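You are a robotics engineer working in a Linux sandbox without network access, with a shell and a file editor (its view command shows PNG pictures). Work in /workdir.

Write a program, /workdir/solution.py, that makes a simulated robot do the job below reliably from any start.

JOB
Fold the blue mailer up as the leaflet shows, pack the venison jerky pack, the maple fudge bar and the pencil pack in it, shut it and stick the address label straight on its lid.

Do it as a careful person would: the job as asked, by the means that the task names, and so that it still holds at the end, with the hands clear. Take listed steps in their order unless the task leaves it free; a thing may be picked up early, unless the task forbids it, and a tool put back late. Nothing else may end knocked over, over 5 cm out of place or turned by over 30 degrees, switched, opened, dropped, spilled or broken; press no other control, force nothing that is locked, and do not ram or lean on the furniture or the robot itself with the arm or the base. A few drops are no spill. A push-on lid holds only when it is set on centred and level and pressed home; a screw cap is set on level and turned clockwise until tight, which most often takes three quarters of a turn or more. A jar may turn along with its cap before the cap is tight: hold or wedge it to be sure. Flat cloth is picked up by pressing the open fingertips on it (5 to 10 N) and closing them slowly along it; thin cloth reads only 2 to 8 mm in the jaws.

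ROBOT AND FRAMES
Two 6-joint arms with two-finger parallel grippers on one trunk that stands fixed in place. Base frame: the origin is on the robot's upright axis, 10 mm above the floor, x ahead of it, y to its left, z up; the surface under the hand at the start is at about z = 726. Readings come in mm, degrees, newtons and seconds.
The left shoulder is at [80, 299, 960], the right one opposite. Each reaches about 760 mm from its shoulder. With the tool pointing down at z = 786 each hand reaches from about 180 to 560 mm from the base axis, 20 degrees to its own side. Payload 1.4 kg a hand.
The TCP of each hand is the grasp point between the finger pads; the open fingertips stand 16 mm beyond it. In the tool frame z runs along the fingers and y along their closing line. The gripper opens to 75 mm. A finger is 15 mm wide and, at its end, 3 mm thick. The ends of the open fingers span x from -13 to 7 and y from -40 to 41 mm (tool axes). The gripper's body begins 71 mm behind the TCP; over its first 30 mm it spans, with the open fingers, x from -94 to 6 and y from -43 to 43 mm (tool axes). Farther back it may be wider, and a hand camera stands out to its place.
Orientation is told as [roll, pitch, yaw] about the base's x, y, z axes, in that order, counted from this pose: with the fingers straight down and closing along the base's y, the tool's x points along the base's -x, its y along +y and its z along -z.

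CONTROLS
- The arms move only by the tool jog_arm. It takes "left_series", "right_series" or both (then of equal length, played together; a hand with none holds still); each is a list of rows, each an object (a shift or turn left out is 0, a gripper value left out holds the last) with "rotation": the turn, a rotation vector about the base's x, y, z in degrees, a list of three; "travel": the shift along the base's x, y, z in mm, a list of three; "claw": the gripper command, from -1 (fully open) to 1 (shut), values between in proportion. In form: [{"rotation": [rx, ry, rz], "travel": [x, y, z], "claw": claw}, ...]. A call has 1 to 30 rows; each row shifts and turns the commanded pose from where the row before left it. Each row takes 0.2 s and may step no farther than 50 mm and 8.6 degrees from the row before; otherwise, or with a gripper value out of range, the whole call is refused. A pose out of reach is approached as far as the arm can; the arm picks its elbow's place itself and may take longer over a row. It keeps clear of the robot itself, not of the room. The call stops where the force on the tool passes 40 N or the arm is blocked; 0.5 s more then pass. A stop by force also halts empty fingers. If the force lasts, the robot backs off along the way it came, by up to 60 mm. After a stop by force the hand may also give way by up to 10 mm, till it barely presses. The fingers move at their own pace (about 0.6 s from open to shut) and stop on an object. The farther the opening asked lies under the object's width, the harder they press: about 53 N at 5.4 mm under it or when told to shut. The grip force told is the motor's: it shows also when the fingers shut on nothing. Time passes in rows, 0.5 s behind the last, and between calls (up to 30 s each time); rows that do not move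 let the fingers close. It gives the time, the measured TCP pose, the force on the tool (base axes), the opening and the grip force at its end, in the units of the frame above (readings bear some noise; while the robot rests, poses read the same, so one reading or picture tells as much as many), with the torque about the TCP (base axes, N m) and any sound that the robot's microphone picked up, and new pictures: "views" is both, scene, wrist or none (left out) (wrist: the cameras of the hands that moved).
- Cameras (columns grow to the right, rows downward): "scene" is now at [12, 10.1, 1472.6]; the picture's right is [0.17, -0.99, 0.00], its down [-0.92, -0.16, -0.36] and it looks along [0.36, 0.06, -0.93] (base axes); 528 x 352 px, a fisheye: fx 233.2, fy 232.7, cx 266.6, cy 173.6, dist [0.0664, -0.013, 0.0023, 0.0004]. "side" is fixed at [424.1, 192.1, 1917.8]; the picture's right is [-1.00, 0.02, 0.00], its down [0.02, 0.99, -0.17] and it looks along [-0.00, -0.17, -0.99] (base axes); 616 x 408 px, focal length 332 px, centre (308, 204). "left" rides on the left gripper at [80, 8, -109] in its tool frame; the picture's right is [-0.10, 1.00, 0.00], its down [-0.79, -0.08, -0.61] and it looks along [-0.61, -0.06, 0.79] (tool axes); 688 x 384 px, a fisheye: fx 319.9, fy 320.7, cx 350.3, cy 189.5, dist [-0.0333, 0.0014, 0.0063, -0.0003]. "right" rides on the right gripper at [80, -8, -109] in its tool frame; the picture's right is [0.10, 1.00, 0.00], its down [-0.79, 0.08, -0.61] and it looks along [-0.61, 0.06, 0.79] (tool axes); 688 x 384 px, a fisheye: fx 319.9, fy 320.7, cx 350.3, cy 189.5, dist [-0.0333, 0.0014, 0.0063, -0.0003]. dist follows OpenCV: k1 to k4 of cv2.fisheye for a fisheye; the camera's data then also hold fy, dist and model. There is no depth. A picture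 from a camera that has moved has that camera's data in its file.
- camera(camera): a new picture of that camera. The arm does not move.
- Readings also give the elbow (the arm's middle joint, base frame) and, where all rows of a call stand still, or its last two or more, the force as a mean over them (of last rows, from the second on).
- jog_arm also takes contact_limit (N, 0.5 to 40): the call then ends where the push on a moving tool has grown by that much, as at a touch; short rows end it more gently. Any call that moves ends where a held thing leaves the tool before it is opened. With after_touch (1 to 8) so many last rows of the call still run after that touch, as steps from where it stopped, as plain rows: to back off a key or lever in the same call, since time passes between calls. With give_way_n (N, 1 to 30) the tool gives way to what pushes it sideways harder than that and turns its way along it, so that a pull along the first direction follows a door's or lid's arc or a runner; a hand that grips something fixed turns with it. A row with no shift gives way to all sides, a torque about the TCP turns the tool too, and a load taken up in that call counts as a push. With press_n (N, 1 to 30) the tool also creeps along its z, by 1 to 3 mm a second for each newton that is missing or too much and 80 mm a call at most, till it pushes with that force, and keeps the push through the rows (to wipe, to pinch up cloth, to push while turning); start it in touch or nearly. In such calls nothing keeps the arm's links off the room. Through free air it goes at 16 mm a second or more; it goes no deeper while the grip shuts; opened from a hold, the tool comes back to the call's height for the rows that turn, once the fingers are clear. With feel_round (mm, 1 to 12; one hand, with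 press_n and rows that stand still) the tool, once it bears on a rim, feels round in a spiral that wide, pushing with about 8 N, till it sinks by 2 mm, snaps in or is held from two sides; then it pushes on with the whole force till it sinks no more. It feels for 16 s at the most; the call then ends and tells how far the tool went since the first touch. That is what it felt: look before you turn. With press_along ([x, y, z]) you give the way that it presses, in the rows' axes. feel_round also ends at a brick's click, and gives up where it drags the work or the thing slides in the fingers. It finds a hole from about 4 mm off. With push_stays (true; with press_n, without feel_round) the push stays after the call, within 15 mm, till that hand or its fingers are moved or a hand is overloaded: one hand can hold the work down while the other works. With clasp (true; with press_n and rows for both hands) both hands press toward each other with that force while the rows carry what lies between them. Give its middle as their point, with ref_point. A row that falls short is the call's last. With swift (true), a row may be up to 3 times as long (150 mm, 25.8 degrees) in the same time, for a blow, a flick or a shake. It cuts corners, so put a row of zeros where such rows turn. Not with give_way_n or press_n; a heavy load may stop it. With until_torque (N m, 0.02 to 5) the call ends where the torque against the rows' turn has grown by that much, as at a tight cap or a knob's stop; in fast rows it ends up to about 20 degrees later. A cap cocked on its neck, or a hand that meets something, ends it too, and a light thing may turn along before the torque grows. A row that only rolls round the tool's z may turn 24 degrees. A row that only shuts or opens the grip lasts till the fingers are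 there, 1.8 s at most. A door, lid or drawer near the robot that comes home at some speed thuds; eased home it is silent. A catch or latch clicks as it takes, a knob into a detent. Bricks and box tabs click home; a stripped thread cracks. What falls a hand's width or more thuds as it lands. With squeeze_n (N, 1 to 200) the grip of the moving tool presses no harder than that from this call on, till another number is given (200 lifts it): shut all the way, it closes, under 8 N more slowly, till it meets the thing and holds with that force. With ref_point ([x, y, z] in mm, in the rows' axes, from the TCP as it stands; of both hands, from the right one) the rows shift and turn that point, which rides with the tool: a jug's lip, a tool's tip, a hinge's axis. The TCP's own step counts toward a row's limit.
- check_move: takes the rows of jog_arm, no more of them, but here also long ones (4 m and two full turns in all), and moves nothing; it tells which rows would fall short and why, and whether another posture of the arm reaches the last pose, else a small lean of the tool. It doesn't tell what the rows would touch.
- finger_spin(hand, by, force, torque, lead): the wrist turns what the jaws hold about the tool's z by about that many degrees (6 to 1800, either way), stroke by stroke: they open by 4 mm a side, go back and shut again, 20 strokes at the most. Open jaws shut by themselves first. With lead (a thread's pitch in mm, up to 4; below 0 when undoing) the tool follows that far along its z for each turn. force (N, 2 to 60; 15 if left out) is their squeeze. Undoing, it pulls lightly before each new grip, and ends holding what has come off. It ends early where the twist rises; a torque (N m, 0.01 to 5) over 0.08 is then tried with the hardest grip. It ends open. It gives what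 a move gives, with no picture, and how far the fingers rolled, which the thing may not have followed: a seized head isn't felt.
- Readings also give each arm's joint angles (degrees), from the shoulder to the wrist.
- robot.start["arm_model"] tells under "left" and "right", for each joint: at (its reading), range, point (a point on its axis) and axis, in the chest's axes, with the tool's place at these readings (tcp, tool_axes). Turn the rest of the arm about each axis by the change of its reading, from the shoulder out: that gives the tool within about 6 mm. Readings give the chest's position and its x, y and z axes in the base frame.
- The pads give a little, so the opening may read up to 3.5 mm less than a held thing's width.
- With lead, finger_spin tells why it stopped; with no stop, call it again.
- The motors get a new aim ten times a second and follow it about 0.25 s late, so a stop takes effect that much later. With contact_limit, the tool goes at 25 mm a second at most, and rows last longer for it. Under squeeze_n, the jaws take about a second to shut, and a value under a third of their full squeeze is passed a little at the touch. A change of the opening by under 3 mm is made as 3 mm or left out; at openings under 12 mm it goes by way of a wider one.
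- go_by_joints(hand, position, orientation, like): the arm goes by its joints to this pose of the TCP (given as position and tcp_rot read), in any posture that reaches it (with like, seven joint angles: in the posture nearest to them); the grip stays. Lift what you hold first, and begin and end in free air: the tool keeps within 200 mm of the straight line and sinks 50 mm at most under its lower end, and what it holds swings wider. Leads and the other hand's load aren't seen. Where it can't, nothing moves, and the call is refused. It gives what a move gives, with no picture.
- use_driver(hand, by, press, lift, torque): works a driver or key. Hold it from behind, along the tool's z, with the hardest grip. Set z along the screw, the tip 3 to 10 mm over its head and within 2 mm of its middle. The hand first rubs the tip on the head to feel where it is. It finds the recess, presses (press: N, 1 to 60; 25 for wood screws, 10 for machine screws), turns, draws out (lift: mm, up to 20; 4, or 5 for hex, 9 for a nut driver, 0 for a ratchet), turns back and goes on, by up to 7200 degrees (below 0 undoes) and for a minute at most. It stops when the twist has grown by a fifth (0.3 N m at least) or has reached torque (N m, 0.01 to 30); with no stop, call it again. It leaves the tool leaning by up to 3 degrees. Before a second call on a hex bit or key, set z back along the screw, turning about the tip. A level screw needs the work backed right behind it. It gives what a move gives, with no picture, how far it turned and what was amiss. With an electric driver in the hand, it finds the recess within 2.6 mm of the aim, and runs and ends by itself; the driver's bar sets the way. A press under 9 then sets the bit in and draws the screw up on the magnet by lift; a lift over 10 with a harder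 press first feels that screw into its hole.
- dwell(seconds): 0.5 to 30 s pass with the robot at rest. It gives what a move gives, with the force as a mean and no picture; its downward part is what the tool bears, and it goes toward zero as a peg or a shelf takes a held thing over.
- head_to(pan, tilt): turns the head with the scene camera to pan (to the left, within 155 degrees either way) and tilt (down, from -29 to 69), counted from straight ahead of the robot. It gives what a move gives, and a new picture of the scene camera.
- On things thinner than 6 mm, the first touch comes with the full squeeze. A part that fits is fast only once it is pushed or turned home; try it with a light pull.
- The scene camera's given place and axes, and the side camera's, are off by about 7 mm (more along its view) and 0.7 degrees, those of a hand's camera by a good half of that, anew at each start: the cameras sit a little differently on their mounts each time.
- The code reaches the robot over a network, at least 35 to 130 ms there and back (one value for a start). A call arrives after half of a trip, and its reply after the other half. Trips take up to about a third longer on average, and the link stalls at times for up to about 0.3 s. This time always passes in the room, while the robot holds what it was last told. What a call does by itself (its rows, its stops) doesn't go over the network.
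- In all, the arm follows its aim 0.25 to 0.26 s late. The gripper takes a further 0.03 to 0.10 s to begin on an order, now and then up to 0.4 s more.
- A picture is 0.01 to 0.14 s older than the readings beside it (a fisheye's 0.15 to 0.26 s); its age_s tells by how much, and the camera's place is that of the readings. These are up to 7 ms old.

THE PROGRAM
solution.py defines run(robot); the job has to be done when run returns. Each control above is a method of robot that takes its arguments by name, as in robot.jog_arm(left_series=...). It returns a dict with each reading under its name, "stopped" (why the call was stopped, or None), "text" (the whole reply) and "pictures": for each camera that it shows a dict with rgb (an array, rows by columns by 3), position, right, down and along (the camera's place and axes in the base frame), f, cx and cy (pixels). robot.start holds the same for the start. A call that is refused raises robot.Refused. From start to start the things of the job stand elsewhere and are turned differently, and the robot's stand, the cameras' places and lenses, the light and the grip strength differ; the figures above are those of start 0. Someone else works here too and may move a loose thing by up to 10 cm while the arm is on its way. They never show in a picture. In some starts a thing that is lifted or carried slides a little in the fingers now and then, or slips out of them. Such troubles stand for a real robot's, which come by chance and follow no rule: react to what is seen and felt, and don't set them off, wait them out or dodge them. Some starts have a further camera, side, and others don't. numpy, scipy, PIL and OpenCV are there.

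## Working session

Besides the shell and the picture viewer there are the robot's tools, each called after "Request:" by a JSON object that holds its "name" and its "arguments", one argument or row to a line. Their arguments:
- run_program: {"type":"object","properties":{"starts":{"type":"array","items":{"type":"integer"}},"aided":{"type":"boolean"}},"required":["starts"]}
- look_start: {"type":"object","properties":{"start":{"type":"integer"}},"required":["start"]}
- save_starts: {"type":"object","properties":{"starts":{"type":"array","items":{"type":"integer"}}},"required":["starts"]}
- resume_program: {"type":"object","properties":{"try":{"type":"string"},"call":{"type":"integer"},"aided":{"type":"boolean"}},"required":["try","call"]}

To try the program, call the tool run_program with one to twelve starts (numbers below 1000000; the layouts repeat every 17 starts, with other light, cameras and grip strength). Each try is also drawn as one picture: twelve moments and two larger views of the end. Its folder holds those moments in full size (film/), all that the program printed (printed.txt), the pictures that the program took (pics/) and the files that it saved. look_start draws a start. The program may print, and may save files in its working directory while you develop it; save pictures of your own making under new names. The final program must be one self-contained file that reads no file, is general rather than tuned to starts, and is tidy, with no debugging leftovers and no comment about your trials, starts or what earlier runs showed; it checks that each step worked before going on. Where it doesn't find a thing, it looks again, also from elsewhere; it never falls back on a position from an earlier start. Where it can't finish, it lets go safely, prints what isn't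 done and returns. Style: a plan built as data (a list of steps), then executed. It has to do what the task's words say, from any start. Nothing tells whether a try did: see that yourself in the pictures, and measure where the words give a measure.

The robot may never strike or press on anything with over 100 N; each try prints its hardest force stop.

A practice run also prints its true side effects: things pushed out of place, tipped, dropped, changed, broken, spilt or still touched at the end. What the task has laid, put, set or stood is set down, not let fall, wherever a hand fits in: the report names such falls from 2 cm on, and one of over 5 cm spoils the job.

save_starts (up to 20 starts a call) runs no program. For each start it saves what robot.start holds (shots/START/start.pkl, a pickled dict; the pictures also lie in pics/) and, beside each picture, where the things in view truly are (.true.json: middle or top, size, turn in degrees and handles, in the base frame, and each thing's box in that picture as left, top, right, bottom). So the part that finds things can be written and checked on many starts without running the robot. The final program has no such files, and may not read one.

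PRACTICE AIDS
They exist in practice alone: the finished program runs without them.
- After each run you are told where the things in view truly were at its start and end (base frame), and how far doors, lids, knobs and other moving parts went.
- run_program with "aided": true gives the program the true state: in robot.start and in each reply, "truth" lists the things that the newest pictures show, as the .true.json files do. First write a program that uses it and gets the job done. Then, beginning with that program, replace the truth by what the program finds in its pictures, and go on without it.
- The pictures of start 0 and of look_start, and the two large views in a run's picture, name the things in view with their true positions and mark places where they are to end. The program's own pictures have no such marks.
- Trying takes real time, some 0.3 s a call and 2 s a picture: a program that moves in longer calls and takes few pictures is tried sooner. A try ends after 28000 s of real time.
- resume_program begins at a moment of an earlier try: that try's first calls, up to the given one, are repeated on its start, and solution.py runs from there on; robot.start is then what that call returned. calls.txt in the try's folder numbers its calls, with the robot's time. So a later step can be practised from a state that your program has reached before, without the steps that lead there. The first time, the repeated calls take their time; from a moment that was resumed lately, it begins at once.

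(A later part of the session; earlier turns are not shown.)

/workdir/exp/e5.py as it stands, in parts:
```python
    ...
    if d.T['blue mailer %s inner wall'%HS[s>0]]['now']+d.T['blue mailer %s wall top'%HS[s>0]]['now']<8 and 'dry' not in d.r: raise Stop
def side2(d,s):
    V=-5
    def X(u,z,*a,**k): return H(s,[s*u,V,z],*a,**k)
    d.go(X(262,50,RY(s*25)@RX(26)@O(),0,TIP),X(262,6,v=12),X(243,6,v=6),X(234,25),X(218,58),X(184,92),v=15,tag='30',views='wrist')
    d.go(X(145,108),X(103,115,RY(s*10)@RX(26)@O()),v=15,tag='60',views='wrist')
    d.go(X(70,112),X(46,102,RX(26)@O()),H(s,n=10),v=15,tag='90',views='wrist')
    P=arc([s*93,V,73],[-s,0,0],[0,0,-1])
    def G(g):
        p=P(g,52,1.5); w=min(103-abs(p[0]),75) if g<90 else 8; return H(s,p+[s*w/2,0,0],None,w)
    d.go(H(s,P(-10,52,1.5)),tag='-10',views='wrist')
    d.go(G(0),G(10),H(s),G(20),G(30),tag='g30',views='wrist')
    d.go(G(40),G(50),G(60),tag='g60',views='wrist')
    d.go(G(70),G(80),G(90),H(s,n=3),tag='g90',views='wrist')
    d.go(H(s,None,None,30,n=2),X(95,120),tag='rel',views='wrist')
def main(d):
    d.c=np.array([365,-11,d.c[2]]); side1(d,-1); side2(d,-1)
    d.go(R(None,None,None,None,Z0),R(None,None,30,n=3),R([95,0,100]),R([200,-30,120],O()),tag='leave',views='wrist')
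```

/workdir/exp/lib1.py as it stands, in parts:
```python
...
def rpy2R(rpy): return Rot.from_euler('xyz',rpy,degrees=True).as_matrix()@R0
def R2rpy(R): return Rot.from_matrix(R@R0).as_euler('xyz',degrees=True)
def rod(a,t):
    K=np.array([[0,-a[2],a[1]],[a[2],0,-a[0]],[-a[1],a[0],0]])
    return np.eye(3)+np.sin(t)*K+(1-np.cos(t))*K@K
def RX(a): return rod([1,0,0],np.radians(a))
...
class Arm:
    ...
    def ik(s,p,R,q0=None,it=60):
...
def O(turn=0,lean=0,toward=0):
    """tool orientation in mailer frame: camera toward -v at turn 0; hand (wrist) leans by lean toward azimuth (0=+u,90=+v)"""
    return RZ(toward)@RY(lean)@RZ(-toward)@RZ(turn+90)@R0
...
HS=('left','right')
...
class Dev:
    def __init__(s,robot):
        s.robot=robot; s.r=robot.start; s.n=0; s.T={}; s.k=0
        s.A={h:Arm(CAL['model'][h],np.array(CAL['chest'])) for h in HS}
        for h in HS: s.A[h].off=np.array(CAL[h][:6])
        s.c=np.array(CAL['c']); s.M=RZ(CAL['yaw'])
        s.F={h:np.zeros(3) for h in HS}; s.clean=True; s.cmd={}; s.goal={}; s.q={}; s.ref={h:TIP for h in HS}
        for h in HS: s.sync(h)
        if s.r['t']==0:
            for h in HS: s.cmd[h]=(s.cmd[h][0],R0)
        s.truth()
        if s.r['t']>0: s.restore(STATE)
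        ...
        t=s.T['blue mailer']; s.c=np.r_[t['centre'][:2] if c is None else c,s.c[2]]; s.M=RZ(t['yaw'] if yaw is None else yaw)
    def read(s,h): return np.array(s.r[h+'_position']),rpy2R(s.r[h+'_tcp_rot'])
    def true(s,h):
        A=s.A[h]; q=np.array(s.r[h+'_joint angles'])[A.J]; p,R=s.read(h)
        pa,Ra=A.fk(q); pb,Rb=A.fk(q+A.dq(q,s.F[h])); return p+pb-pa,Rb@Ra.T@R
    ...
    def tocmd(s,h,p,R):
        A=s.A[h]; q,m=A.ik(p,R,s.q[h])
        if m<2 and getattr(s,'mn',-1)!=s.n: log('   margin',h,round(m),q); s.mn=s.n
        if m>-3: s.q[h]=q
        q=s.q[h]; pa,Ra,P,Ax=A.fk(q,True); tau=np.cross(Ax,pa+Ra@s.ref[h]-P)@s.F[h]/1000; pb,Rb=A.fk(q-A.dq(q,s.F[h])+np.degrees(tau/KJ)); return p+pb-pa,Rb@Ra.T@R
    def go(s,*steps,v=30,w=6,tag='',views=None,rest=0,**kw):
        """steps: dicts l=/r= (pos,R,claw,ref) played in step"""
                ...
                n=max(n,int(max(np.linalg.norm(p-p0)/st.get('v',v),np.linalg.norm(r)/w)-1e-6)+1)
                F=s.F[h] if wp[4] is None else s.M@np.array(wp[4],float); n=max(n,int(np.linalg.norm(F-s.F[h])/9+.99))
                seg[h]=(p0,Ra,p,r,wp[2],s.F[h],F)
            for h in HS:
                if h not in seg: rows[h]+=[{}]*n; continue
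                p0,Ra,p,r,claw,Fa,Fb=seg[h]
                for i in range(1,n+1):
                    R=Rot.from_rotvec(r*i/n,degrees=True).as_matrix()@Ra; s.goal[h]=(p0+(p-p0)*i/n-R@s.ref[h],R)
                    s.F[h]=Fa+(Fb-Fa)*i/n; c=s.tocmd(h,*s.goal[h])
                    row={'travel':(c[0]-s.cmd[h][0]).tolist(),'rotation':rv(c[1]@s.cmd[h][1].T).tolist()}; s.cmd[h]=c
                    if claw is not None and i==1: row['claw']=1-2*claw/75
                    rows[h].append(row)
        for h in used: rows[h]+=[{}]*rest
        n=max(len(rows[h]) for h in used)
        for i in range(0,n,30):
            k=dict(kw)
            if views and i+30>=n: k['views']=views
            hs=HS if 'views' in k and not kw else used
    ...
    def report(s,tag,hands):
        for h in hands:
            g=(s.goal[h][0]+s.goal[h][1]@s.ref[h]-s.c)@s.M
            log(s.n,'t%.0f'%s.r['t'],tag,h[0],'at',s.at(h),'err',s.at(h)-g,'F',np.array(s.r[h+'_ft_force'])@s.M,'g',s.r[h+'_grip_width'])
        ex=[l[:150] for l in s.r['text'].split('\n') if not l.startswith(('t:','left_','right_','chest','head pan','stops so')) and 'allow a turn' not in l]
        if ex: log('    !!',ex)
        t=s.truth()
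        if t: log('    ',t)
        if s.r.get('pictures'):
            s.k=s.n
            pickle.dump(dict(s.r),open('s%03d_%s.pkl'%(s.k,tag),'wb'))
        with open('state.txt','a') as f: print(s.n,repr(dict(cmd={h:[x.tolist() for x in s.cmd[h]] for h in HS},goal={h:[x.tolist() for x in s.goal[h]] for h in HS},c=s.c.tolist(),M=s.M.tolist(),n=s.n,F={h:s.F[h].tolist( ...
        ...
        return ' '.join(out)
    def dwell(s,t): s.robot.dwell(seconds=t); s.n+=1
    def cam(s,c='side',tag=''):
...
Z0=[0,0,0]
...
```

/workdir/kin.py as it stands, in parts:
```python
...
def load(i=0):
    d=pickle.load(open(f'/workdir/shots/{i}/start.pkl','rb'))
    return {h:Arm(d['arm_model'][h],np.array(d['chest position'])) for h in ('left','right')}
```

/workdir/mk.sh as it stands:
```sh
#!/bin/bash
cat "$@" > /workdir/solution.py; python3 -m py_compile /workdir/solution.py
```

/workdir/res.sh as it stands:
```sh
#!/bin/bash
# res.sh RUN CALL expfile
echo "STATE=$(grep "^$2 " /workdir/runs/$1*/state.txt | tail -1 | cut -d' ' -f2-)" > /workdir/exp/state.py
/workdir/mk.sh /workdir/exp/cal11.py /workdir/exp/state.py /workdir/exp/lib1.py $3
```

View /workdir/v/a.png

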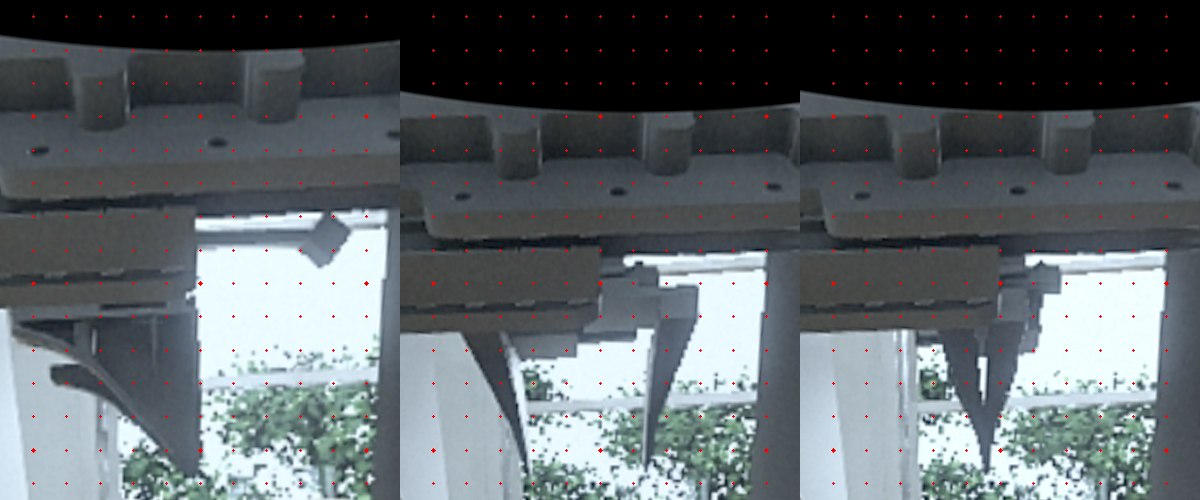

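```bash
cd /workdir && cat > hand.py <<'EOF'
import numpy as np, cv2
from kin import rod
def boxpts(lo,hi,st=10):
    g=[np.linspace(a,b,max(2,int((b-a)/st)+1)) for a,b in zip(lo,hi)]
    P=np.stack(np.meshgrid(*g,indexing='ij'),-1); m=np.ones(P.shape[:3],bool); m[1:-1,1:-1,1:-1]=False
    return P[m]
_c={}
def handpts(h,w=75,st=8):
    w=round(w)
    if (h,w) in _c: return _c[h,w]
    F=[]
    for t in np.arange(0,90,5.):
        x0=-8-t*86/87; th=np.interp(t,[0,16,41,86],[2,3.5,11,25])
        for x in np.linspace(x0,6,max(2,int((6-x0)/5))):
            for y in (0,th): F+=[[x,w/2+y,16-t],[x,-w/2-y,16-t]]
    cy=8 if h=='left' else -8
    _c[h,w]=np.vstack([F,boxpts([-94,-max(43,w/2+25),-98],[6,max(43,w/2+25),-75],st),boxpts([-80,-36,-240],[-8,36,-101],st),boxpts([65,cy-14,-140],[98,cy+14,-107],st),boxpts([-14,-6,-131],[62,6,-119],st)])
    return _c[h,w]
def mir(P): return P+[(-u,v) for u,v in P[::-1]]
PARTS={'base':(None,None,None,mir([(98,-59),(98,59)])),
 'fw':('base',(0,-59),(-1,0),mir([(96,-131.5),(96,-59)])),'bw':('base',(0,59),(1,0),mir([(96,59),(96,132)])),
 'l':('bw',(0,132),(1,0),mir([(89,132),(89,246.5)])),'tf':('l',(0,246.5),(1,0),mir([(82.3,246.5),(82.3,291),(77.5,305),(63,311.7)]))}
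for s,n in ((1,'r'),(-1,'l')):
    for k,par,u,P in (('fe','fw',95,[(95,-60.4),(95,-129.4),(124,-128.3),(150,-114),(150,-60.4)]),('be','bw',95,[(95,60.4),(95,129.4),(124,128.3),(150,114),(150,60.4)]),
        ('lw','l',87,[(87,134),(97,136),(110,141.5),(122,149.5),(138,166),(151,184),(151,218),(87,239)]),('ow','base',98.2,[(98,-60),(171.2,-60),(171.2,60),(98,60)]),
        ('wt',n+'ow',171.2,[(171.2,-58),(178,-56),(178,56),(171.2,58)]),('iw',n+'wt',178,[(178,-56),(248.3,-53.5),(248.3,53.5),(178,56)])):
        PARTS[n+k]=(par,(s*u,0),(0,-s),[(s*a,b) for a,b in P])
def poses(ang):
    T={}
    for k,(par,pt,ax,P) in PARTS.items():
        if par is None: T[k]=(np.eye(3),np.zeros(3)); continue
        R,t=T[par]; Ri=rod([*ax,0],np.radians(ang.get(k,0))); pt=np.array([*pt,1.5]); T[k]=(R@Ri,t+R@(pt-Ri@pt))
    return T
DT={}
for k,v in PARTS.items():
    m=np.full((700,700),255,np.uint8); cv2.fillPoly(m,[np.int32(np.array(v[3])+[350,250])],0); DT[k]=cv2.distanceTransform(m,cv2.DIST_L2,5)
def clear(X,ang,skip=()):
    out={}
    for k,(R,t) in poses(ang).items():
        if k in skip: continue
        Y=(X-t)@R; d=np.hypot(DT[k][np.clip(Y[:,1]+250,0,699).astype(int),np.clip(Y[:,0]+350,0,699).astype(int)],np.maximum(abs(Y[:,2]-1.5)-1.5,0))
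        out[k]=(d.min(),d.argmin())
    out['table']=(X[:,2].min(),X[:,2].argmin())
    return out
EOF
cat > dry.py <<'EOF'
import sys,pickle,runpy,os,numpy as np,json,glob
from scipy.spatial.transform import Rotation as Rot
from scipy.spatial import cKDTree
sys.path.insert(0,'/workdir'); import kin,hand
st=int(sys.argv[1]); os.makedirs('/tmp/dry',exist_ok=True); os.chdir('/tmp/dry'); os.system('rm -f /tmp/dry/*')
G={}; exec(open('/workdir/solution.py').read(),G)
class TT(dict):
    def __missing__(s,k): return dict(now=40)
class Fake:
    class Refused(Exception): pass
    def __init__(s):
        s.start=pickle.load(open(f'/workdir/shots/{st}/start.pkl','rb')); s.A=kin.load(st)
        if 'STATE' in G: s.start.update(G['STATE']['r']); s.start['t']=1
        s.r=dict(s.start); s.r['pictures']={}; s.r['dry']=1; s.bad={}
    def jog_arm(s,**k):
        for i in range(max(len(k.get(h+'_series',[])) for h in ('left','right'))):
          X={}
          for h in ('left','right'):
            p=np.array(s.r[h+'_position']);R=kin.rpy2R(s.r[h+'_tcp_rot']);q=np.array(s.r[h+'_joint angles'])[kin.Arm.J]
            row=k[h+'_series'][i] if h+'_series' in k else {}
            assert np.linalg.norm(row.get('travel',0))<=50 and np.linalg.norm(row.get('rotation',0))<=8.6,row
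            if 'claw' in row: s.r[h+'_grip_width']=(1-row['claw'])*37.5
            p=p+row.get('travel',0);R=Rot.from_rotvec(row.get('rotation',[0,0,0]),degrees=True).as_matrix()@R
            q2,m=s.A[h].ik(p,R,q)
            if m>-3:q=q2
            s.r[h+'_position']=p.tolist();s.r[h+'_tcp_rot']=kin.R2rpy(R).tolist();s.r[h+'_joint angles']=np.insert(q,2,0).tolist()
            if 'travel' in row: d.last[h]=d.trace[h].pop(0)
            p,R=d.last[h]
            Hp=hand.handpts(h,s.r[h+'_grip_width']); X[h]=p+Hp@R.T
            if not np.any(row.get('travel',0)) and i: continue
            far=Hp[:,2]<-10; c=hand.clear(X[h][far],d.ang,d.skip); c['body']=(X[h][far][:,0].min()-170,X[h][far][:,0].argmin())
            for n,(dd,j) in c.items():
                if dd<s.bad.get((h[0],n),(9,))[0]: s.bad[h[0],n]=(round(dd),Hp[far][j].astype(int).tolist())
          dd=cKDTree(X['left'][::3]).query(X['right'][::3])[0].min()
          if dd<s.bad.get(('arms',''),(45,))[0]: s.bad['arms','']=(round(dd),'')
        s.r['text']='';s.r['t']+=1; return dict(s.r)
    def dwell(s,**k): return dict(s.r)
    camera=head_to=dwell
f=Fake(); d=G['Dev'](f); d.T=TT(); d.frame=lambda *a,**k:None; d.last=dict(d.goal); rep=d.report
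def report(tag,h):
    if f.bad: print(d.n,tag,'; '.join('%s %s %s %s'%(*k,*v) for k,v in f.bad.items()))
    f.bad={}
d.report=report; G['log']=lambda *a:print(d.n+1,*a) if 'margin' in str(a[0]) else None
G['main'](d)
EOF
python3 - <<'EOF'
s=open('/workdir/exp/lib1.py').read()
s=s.replace("s.clean=True;","s.clean=True; s.ang={}; s.skip=(); s.trace={h:[] for h in HS};")
s=s.replace("c=s.tocmd(h,*s.goal[h])","c=s.tocmd(h,*s.goal[h]); s.trace[h].append(s.goal[h])")
s=s.replace("    def dwell","    def ex(s,skip='',**a): s.ang.update(a); s.skip=skip.split()\n    def dwell")
open('/workdir/exp/lib1.py','w').write(s)
s=open('/workdir/exp/e5.py').read()
s=s[:s.index('def main')]
a=s.index("def side2"); s=s[:a]+s[a:].replace("V=-5","V=-18").replace("RX(26)","RX(30)")
s+='''def main(d):
    d.ex('liw lwt low rbe',fw=80,bw=90,lfe=85,rfe=85,lbe=85,rbe=90)
    side2(d,-1)
    d.go(R(None,None,None,None,Z0),R(None,None,40,n=3),R([95,15,90],O(0,-40,90)),R([200,-20,120]),tag='leave',views='wrist')
'''
open('/workdir/exp/e5.py','w').write(s)
EOF
./res.sh 025 64 exp/e5.py; python3 dry.py 11
```

```text
73 leave r body 0 [98, -22, -140]
```

```bash
cd /workdir && sed -i 's/c=hand.clear(X\[h\]\[far\],/c=hand.clear((X[h][far]-d.c)@d.M,/' dry.py && sed -i 's/R(\[95,15,90\],O(0,-40,90)),R(\[200,-20,120\])/R([95,25,90],O(0,-40,90)),R([220,25,120],O())/' exp/e5.py && ./res.sh 025 64 exp/e5.py; python3 dry.py 11
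```

```text
65 30 r rfe 5 [6, -1, -34]
66 60 r rfe 5 [6, -1, -34]
67 90 r rfe 5 [6, -1, -34]
68 -10 r rfe 5 [6, -1, -34]
69 g30 r rfe 5 [6, -1, -34]; l lfe 4 [6, 28, -14]
70 g60 l lfe 2 [-18, 18, -14]; r rfe 5 [6, -1, -34]
71 g90 l lfe 0 [-18, 4, -14]; r rfe 5 [6, -1, -34]
72 rel r rfe 5 [6, -1, -34]
73 leave r rfe 5 [6, -1, -34]; r tf 3 [-94, 45, -86]; r l 3 [-72, 38, -49]; r rlw 0 [-57, 33, -34]
```

```bash
cd /workdir && sed -i 's/R(\[220,25,120\],O())/R([220,10,120],O(0,-30,90))/' exp/e5.py && ./res.sh 025 64 exp/e5.py
```

```text
(no output)
```

Request:
{"name": "resume_program", "arguments": {
  "try": "025_start11",
  "call": 64,
  "aided": true
}}

```text
start 11: the program ran to its end; ended at 240 s after 9 calls; force stops 0; side effects: camp box left front ear is still touched; picture: runs/027_start11/film.png
truly, at the start (base frame, mm): blue mailer middle [352.0, -4.0, 727.0], turned -89.0 degrees; venison jerky pack middle [437.0, 415.0, 738.0], turned -109.0 degrees; blue mailer inside top [356.0, -4.0, 729.0], turned -89.0 degrees; maple fudge bar middle [512.0, 386.0, 738.0], turned -111.0 degrees; pencil pack middle [586.0, 357.0, 738.0], turned -113.0 degrees; address label middle [381.0, -385.0, 801.0], turned -88.0 degrees; blue mailer front wall middle [256.0, -6.0, 727.0], turned to 0.0 degrees (shut 90.0, open 0.0); blue mailer right front ear middle [260.0, -127.0, 727.0], turned to -0.0 degrees (shut 90.0, open 0.0); blue mailer left front ear middle [255.0, 116.0, 727.0], turned to -0.0 degrees (shut 90.0, open 0.0); blue mailer right outer wall middle [354.0, -139.0, 727.0], turned to -0.0 degrees (shut 90.0, open 0.0); blue mailer left outer wall middle [349.0, 131.0, 727.0], turned to -0.0 degrees (shut 90.0, open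 0.0); blue mailer right wall top middle [355.0, -179.0, 727.0], turned to 0.0 degrees (shut 90.0, open 0.0); blue mailer back wall middle [447.0, -2.0, 727.0], turned to -0.0 degrees (shut 90.0, open 0.0); blue mailer right back ear middle [448.0, -123.0, 727.0], turned to 0.0 degrees (shut 90.0, open 0.0); blue mailer left wall top middle [348.0, 171.0, 727.0], turned to 0.0 degrees (shut 90.0, open 0.0); blue mailer right inner wall middle [356.0, -218.0, 727.0], turned to 0.0 degrees (shut 90.0, open 0.0)
truly, at the end (base frame, mm): blue mailer middle [364.0, -27.0, 758.0], turned -90.0 degrees; venison jerky pack middle [437.0, 415.0, 738.0], turned -109.0 degrees; blue mailer inside top [368.0, -27.0, 758.0], turned -90.0 degrees; maple fudge bar middle [512.0, 386.0, 738.0], turned -111.0 degrees; pencil pack middle [586.0, 357.0, 738.0], turned -113.0 degrees; address label middle [381.0, -385.0, 801.0], turned -88.0 degrees; blue mailer left front ear middle [344.0, 80.0, 818.0], turned to 61.9 degrees (shut 90.0, open 0.0); blue mailer right inner wall middle [366.0, -241.0, 759.0], turned to -0.0 degrees (shut 90.0, open 0.0); blue mailer left outer wall middle [366.0, 107.0, 763.0], turned to 9.8 degrees (shut 90.0, open 0.0); blue mailer right wall top middle [365.0, -202.0, 759.0], turned to 0.0 degrees (shut 90.0, open 0.0); blue mailer right front ear middle [346.0, -133.0, 818.0], turned to 66.7 degrees (shut 90.0, open 0.0); blue mailer left wall top middle [369.0, 147.0, 769.0], turned to -1.3 degrees (shut 90.0, open 0.0); blue mailer front wall middle [322.0, -27.0, 825.0], turned to 71.9 degrees (shut 90.0, open 0.0); blue mailer right outer wall middle [365.0, -162.0, 759.0], turned to 0.1 degrees (shut 90.0, open 0.0); blue mailer left inner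 wall middle [382.0, 176.0, 790.0], turned to 35.1 degrees (shut 90.0, open 0.0); blue mailer left back ear middle [445.0, 70.0, 757.0], turned to 86.1 degrees (shut 90.0, open 0.0)
truly, parts that move: blue mailer front wall turns from 90 (shut) to 0 (open) degrees: 0 at the start, 0 to 79.1 on the way, 71.9 at the end; blue mailer right front ear turns from 90 (shut) to 0 (open) degrees: -0 at the start, -0 to 82.6 on the way, 66.7 at the end; blue mailer left front ear turns from 90 (shut) to 0 (open) degrees: -0 at the start, -0 to 82.6 on the way, 61.9 at the end; blue mailer right outer wall turns from 90 (shut) to 0 (open) degrees: -0 at the start, -0 to 0.1 on the way, 0.1 at the end; blue mailer left outer wall turns from 90 (shut) to 0 (open) degrees: -0 at the start, -0.1 to 16.2 on the way, 9.8 at the end; blue mailer right wall top turns from 90 (shut) to 0 (open) degrees: 0 at the start, 0 to 0 on the way, 0 at the end; blue mailer back wall turns from 90 (shut) to 0 (open) degrees: -0 at the start, -0 to 92.3 on the way, 92.3 at the end; blue mailer right back ear turns from 90 (shut) to 0 (open) degrees: 0 at the start, 0 to 90.1 on the way, 89.2 at the end
```

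```bash
cd /workdir && cat runs/027*/log.txt | grep -v "lvl\|away" | cut -c1-200;  python3 show.py 027 3 0.6 90:l g30:l g60:l g90:l rel:l leave:l
```

```text
65 t224 30 l at [-186.9  -20.    88.2] err [-2.9 -2.  -3.8] F [-1.8 -0.5 -1.9] g 0.0
     liw=53 lwt=14 low=16
66 t225 60 l at [-101.9  -17.9  114.4] err [ 1.1  0.1 -0.6] F [-1.6 -1.   0.5] g 0.0
     lbe=88 fw=78
67 t229 90 l at [-45.3 -17.8 102.3] err [0.7 0.2 0.3] F [-3.1 -1.6 -0.4] g 0.0
68 t230 -10 l at [-42.4 -18.7  84.8] err [-0.4 -0.7  1.3] F [-1.1 -0.3  2. ] g 0.0
69 t232 g30 l at [-75.6 -17.7  48.7] err [-0.5  0.3  0.4] F [-1.4 -2.   1. ] g 55.5
     lfe=64 low=10 fw=79
70 t233 g60 l at [-83.3 -16.   29.7] err [1.1 2.  1. ] F [ 0.9 -1.   2. ] g 37.8
     lfe=48 fw=76 lwt=-1
71 t234 g90 l at [-94.7 -16.1  21.7] err [0.8 1.9 0.7] F [ 1.6 -0.6  2. ] g 8.1
     lfe=44 fw=74
72 t236 rel l at [-98.4 -17.3 118.5] err [-3.4  0.7 -1.5] F [-2.3 -1.5 -1.5] g 30.0
     lfe=62
73 t240 leave r at [218.7  11.5 119.1] err [-1.3  1.5 -0.9] F [-0.9 -0.5 -1.8] g 40.2
     blue m[364.0, -27.0, 758.0] y-90.0 t32 rfe=67 fw=72 liw=35 lbe=86
```

View /workdir/v/a.png

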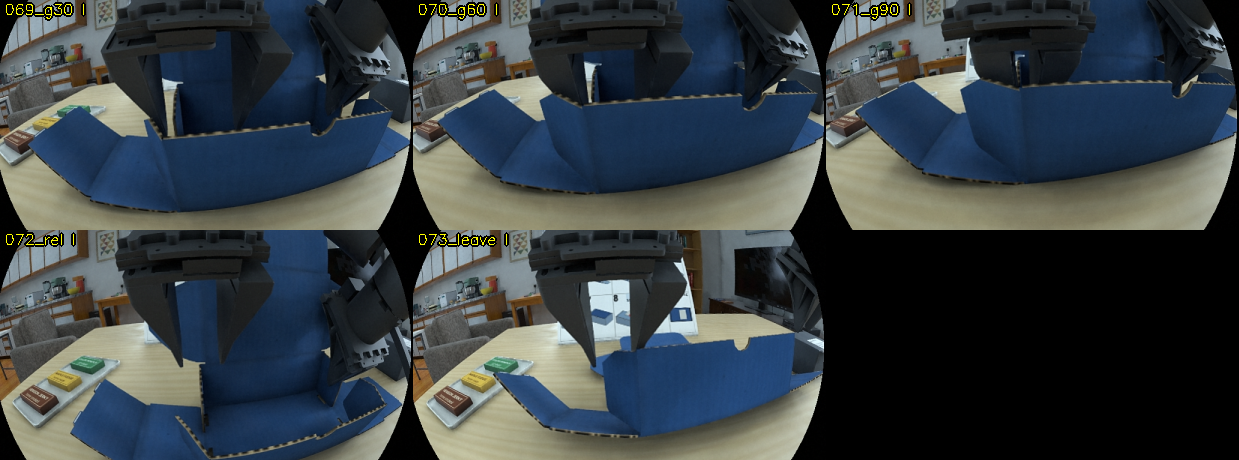

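```bash
cd /workdir && ls && cat mk.sh res.sh && ls exp runs
```

```text
__pycache__
cal.pkl
dry.py
exp
fit0.py
fit1.py
fit2.py
fit3.py
fitc.py
fitc0.py
fitk.py
hand.py
kin.py
mk.sh
mont.py
pics
reach.py
res.sh
runs
shots
show.py
solution.py
start0
tq.py
v
vis0.py
#!/bin/bash
cat "$@" > /workdir/solution.py; python3 -m py_compile /workdir/solution.py
#!/bin/bash
# res.sh RUN CALL expfile
echo "STATE=$(grep "^$2 " /workdir/runs/$1*/state.txt | tail -1 | cut -d' ' -f2-)" > /workdir/exp/state.py
/workdir/mk.sh /workdir/exp/cal11.py /workdir/exp/state.py /workdir/exp/lib1.py $3
exp:
cal11.py
cal16.py
cal3.py
e1.py
e2.py
e3.py
e4.py
e5.py
e6.py
lib0.py
lib1.py
state.py

runs:
002_start11
003_start11
004_start11
005_start11
006_start11
006_start16
006_start3
007_start11
008_start11
009_start11
010_start11
011_start11
012_start11
013_start11
014_start11
015_start11
016_start11
017_start11
018_start11
019_start11
020_start11
021_start11
022_start11
023_start11
024_start11
025_start11
026_start11
027_start11
```

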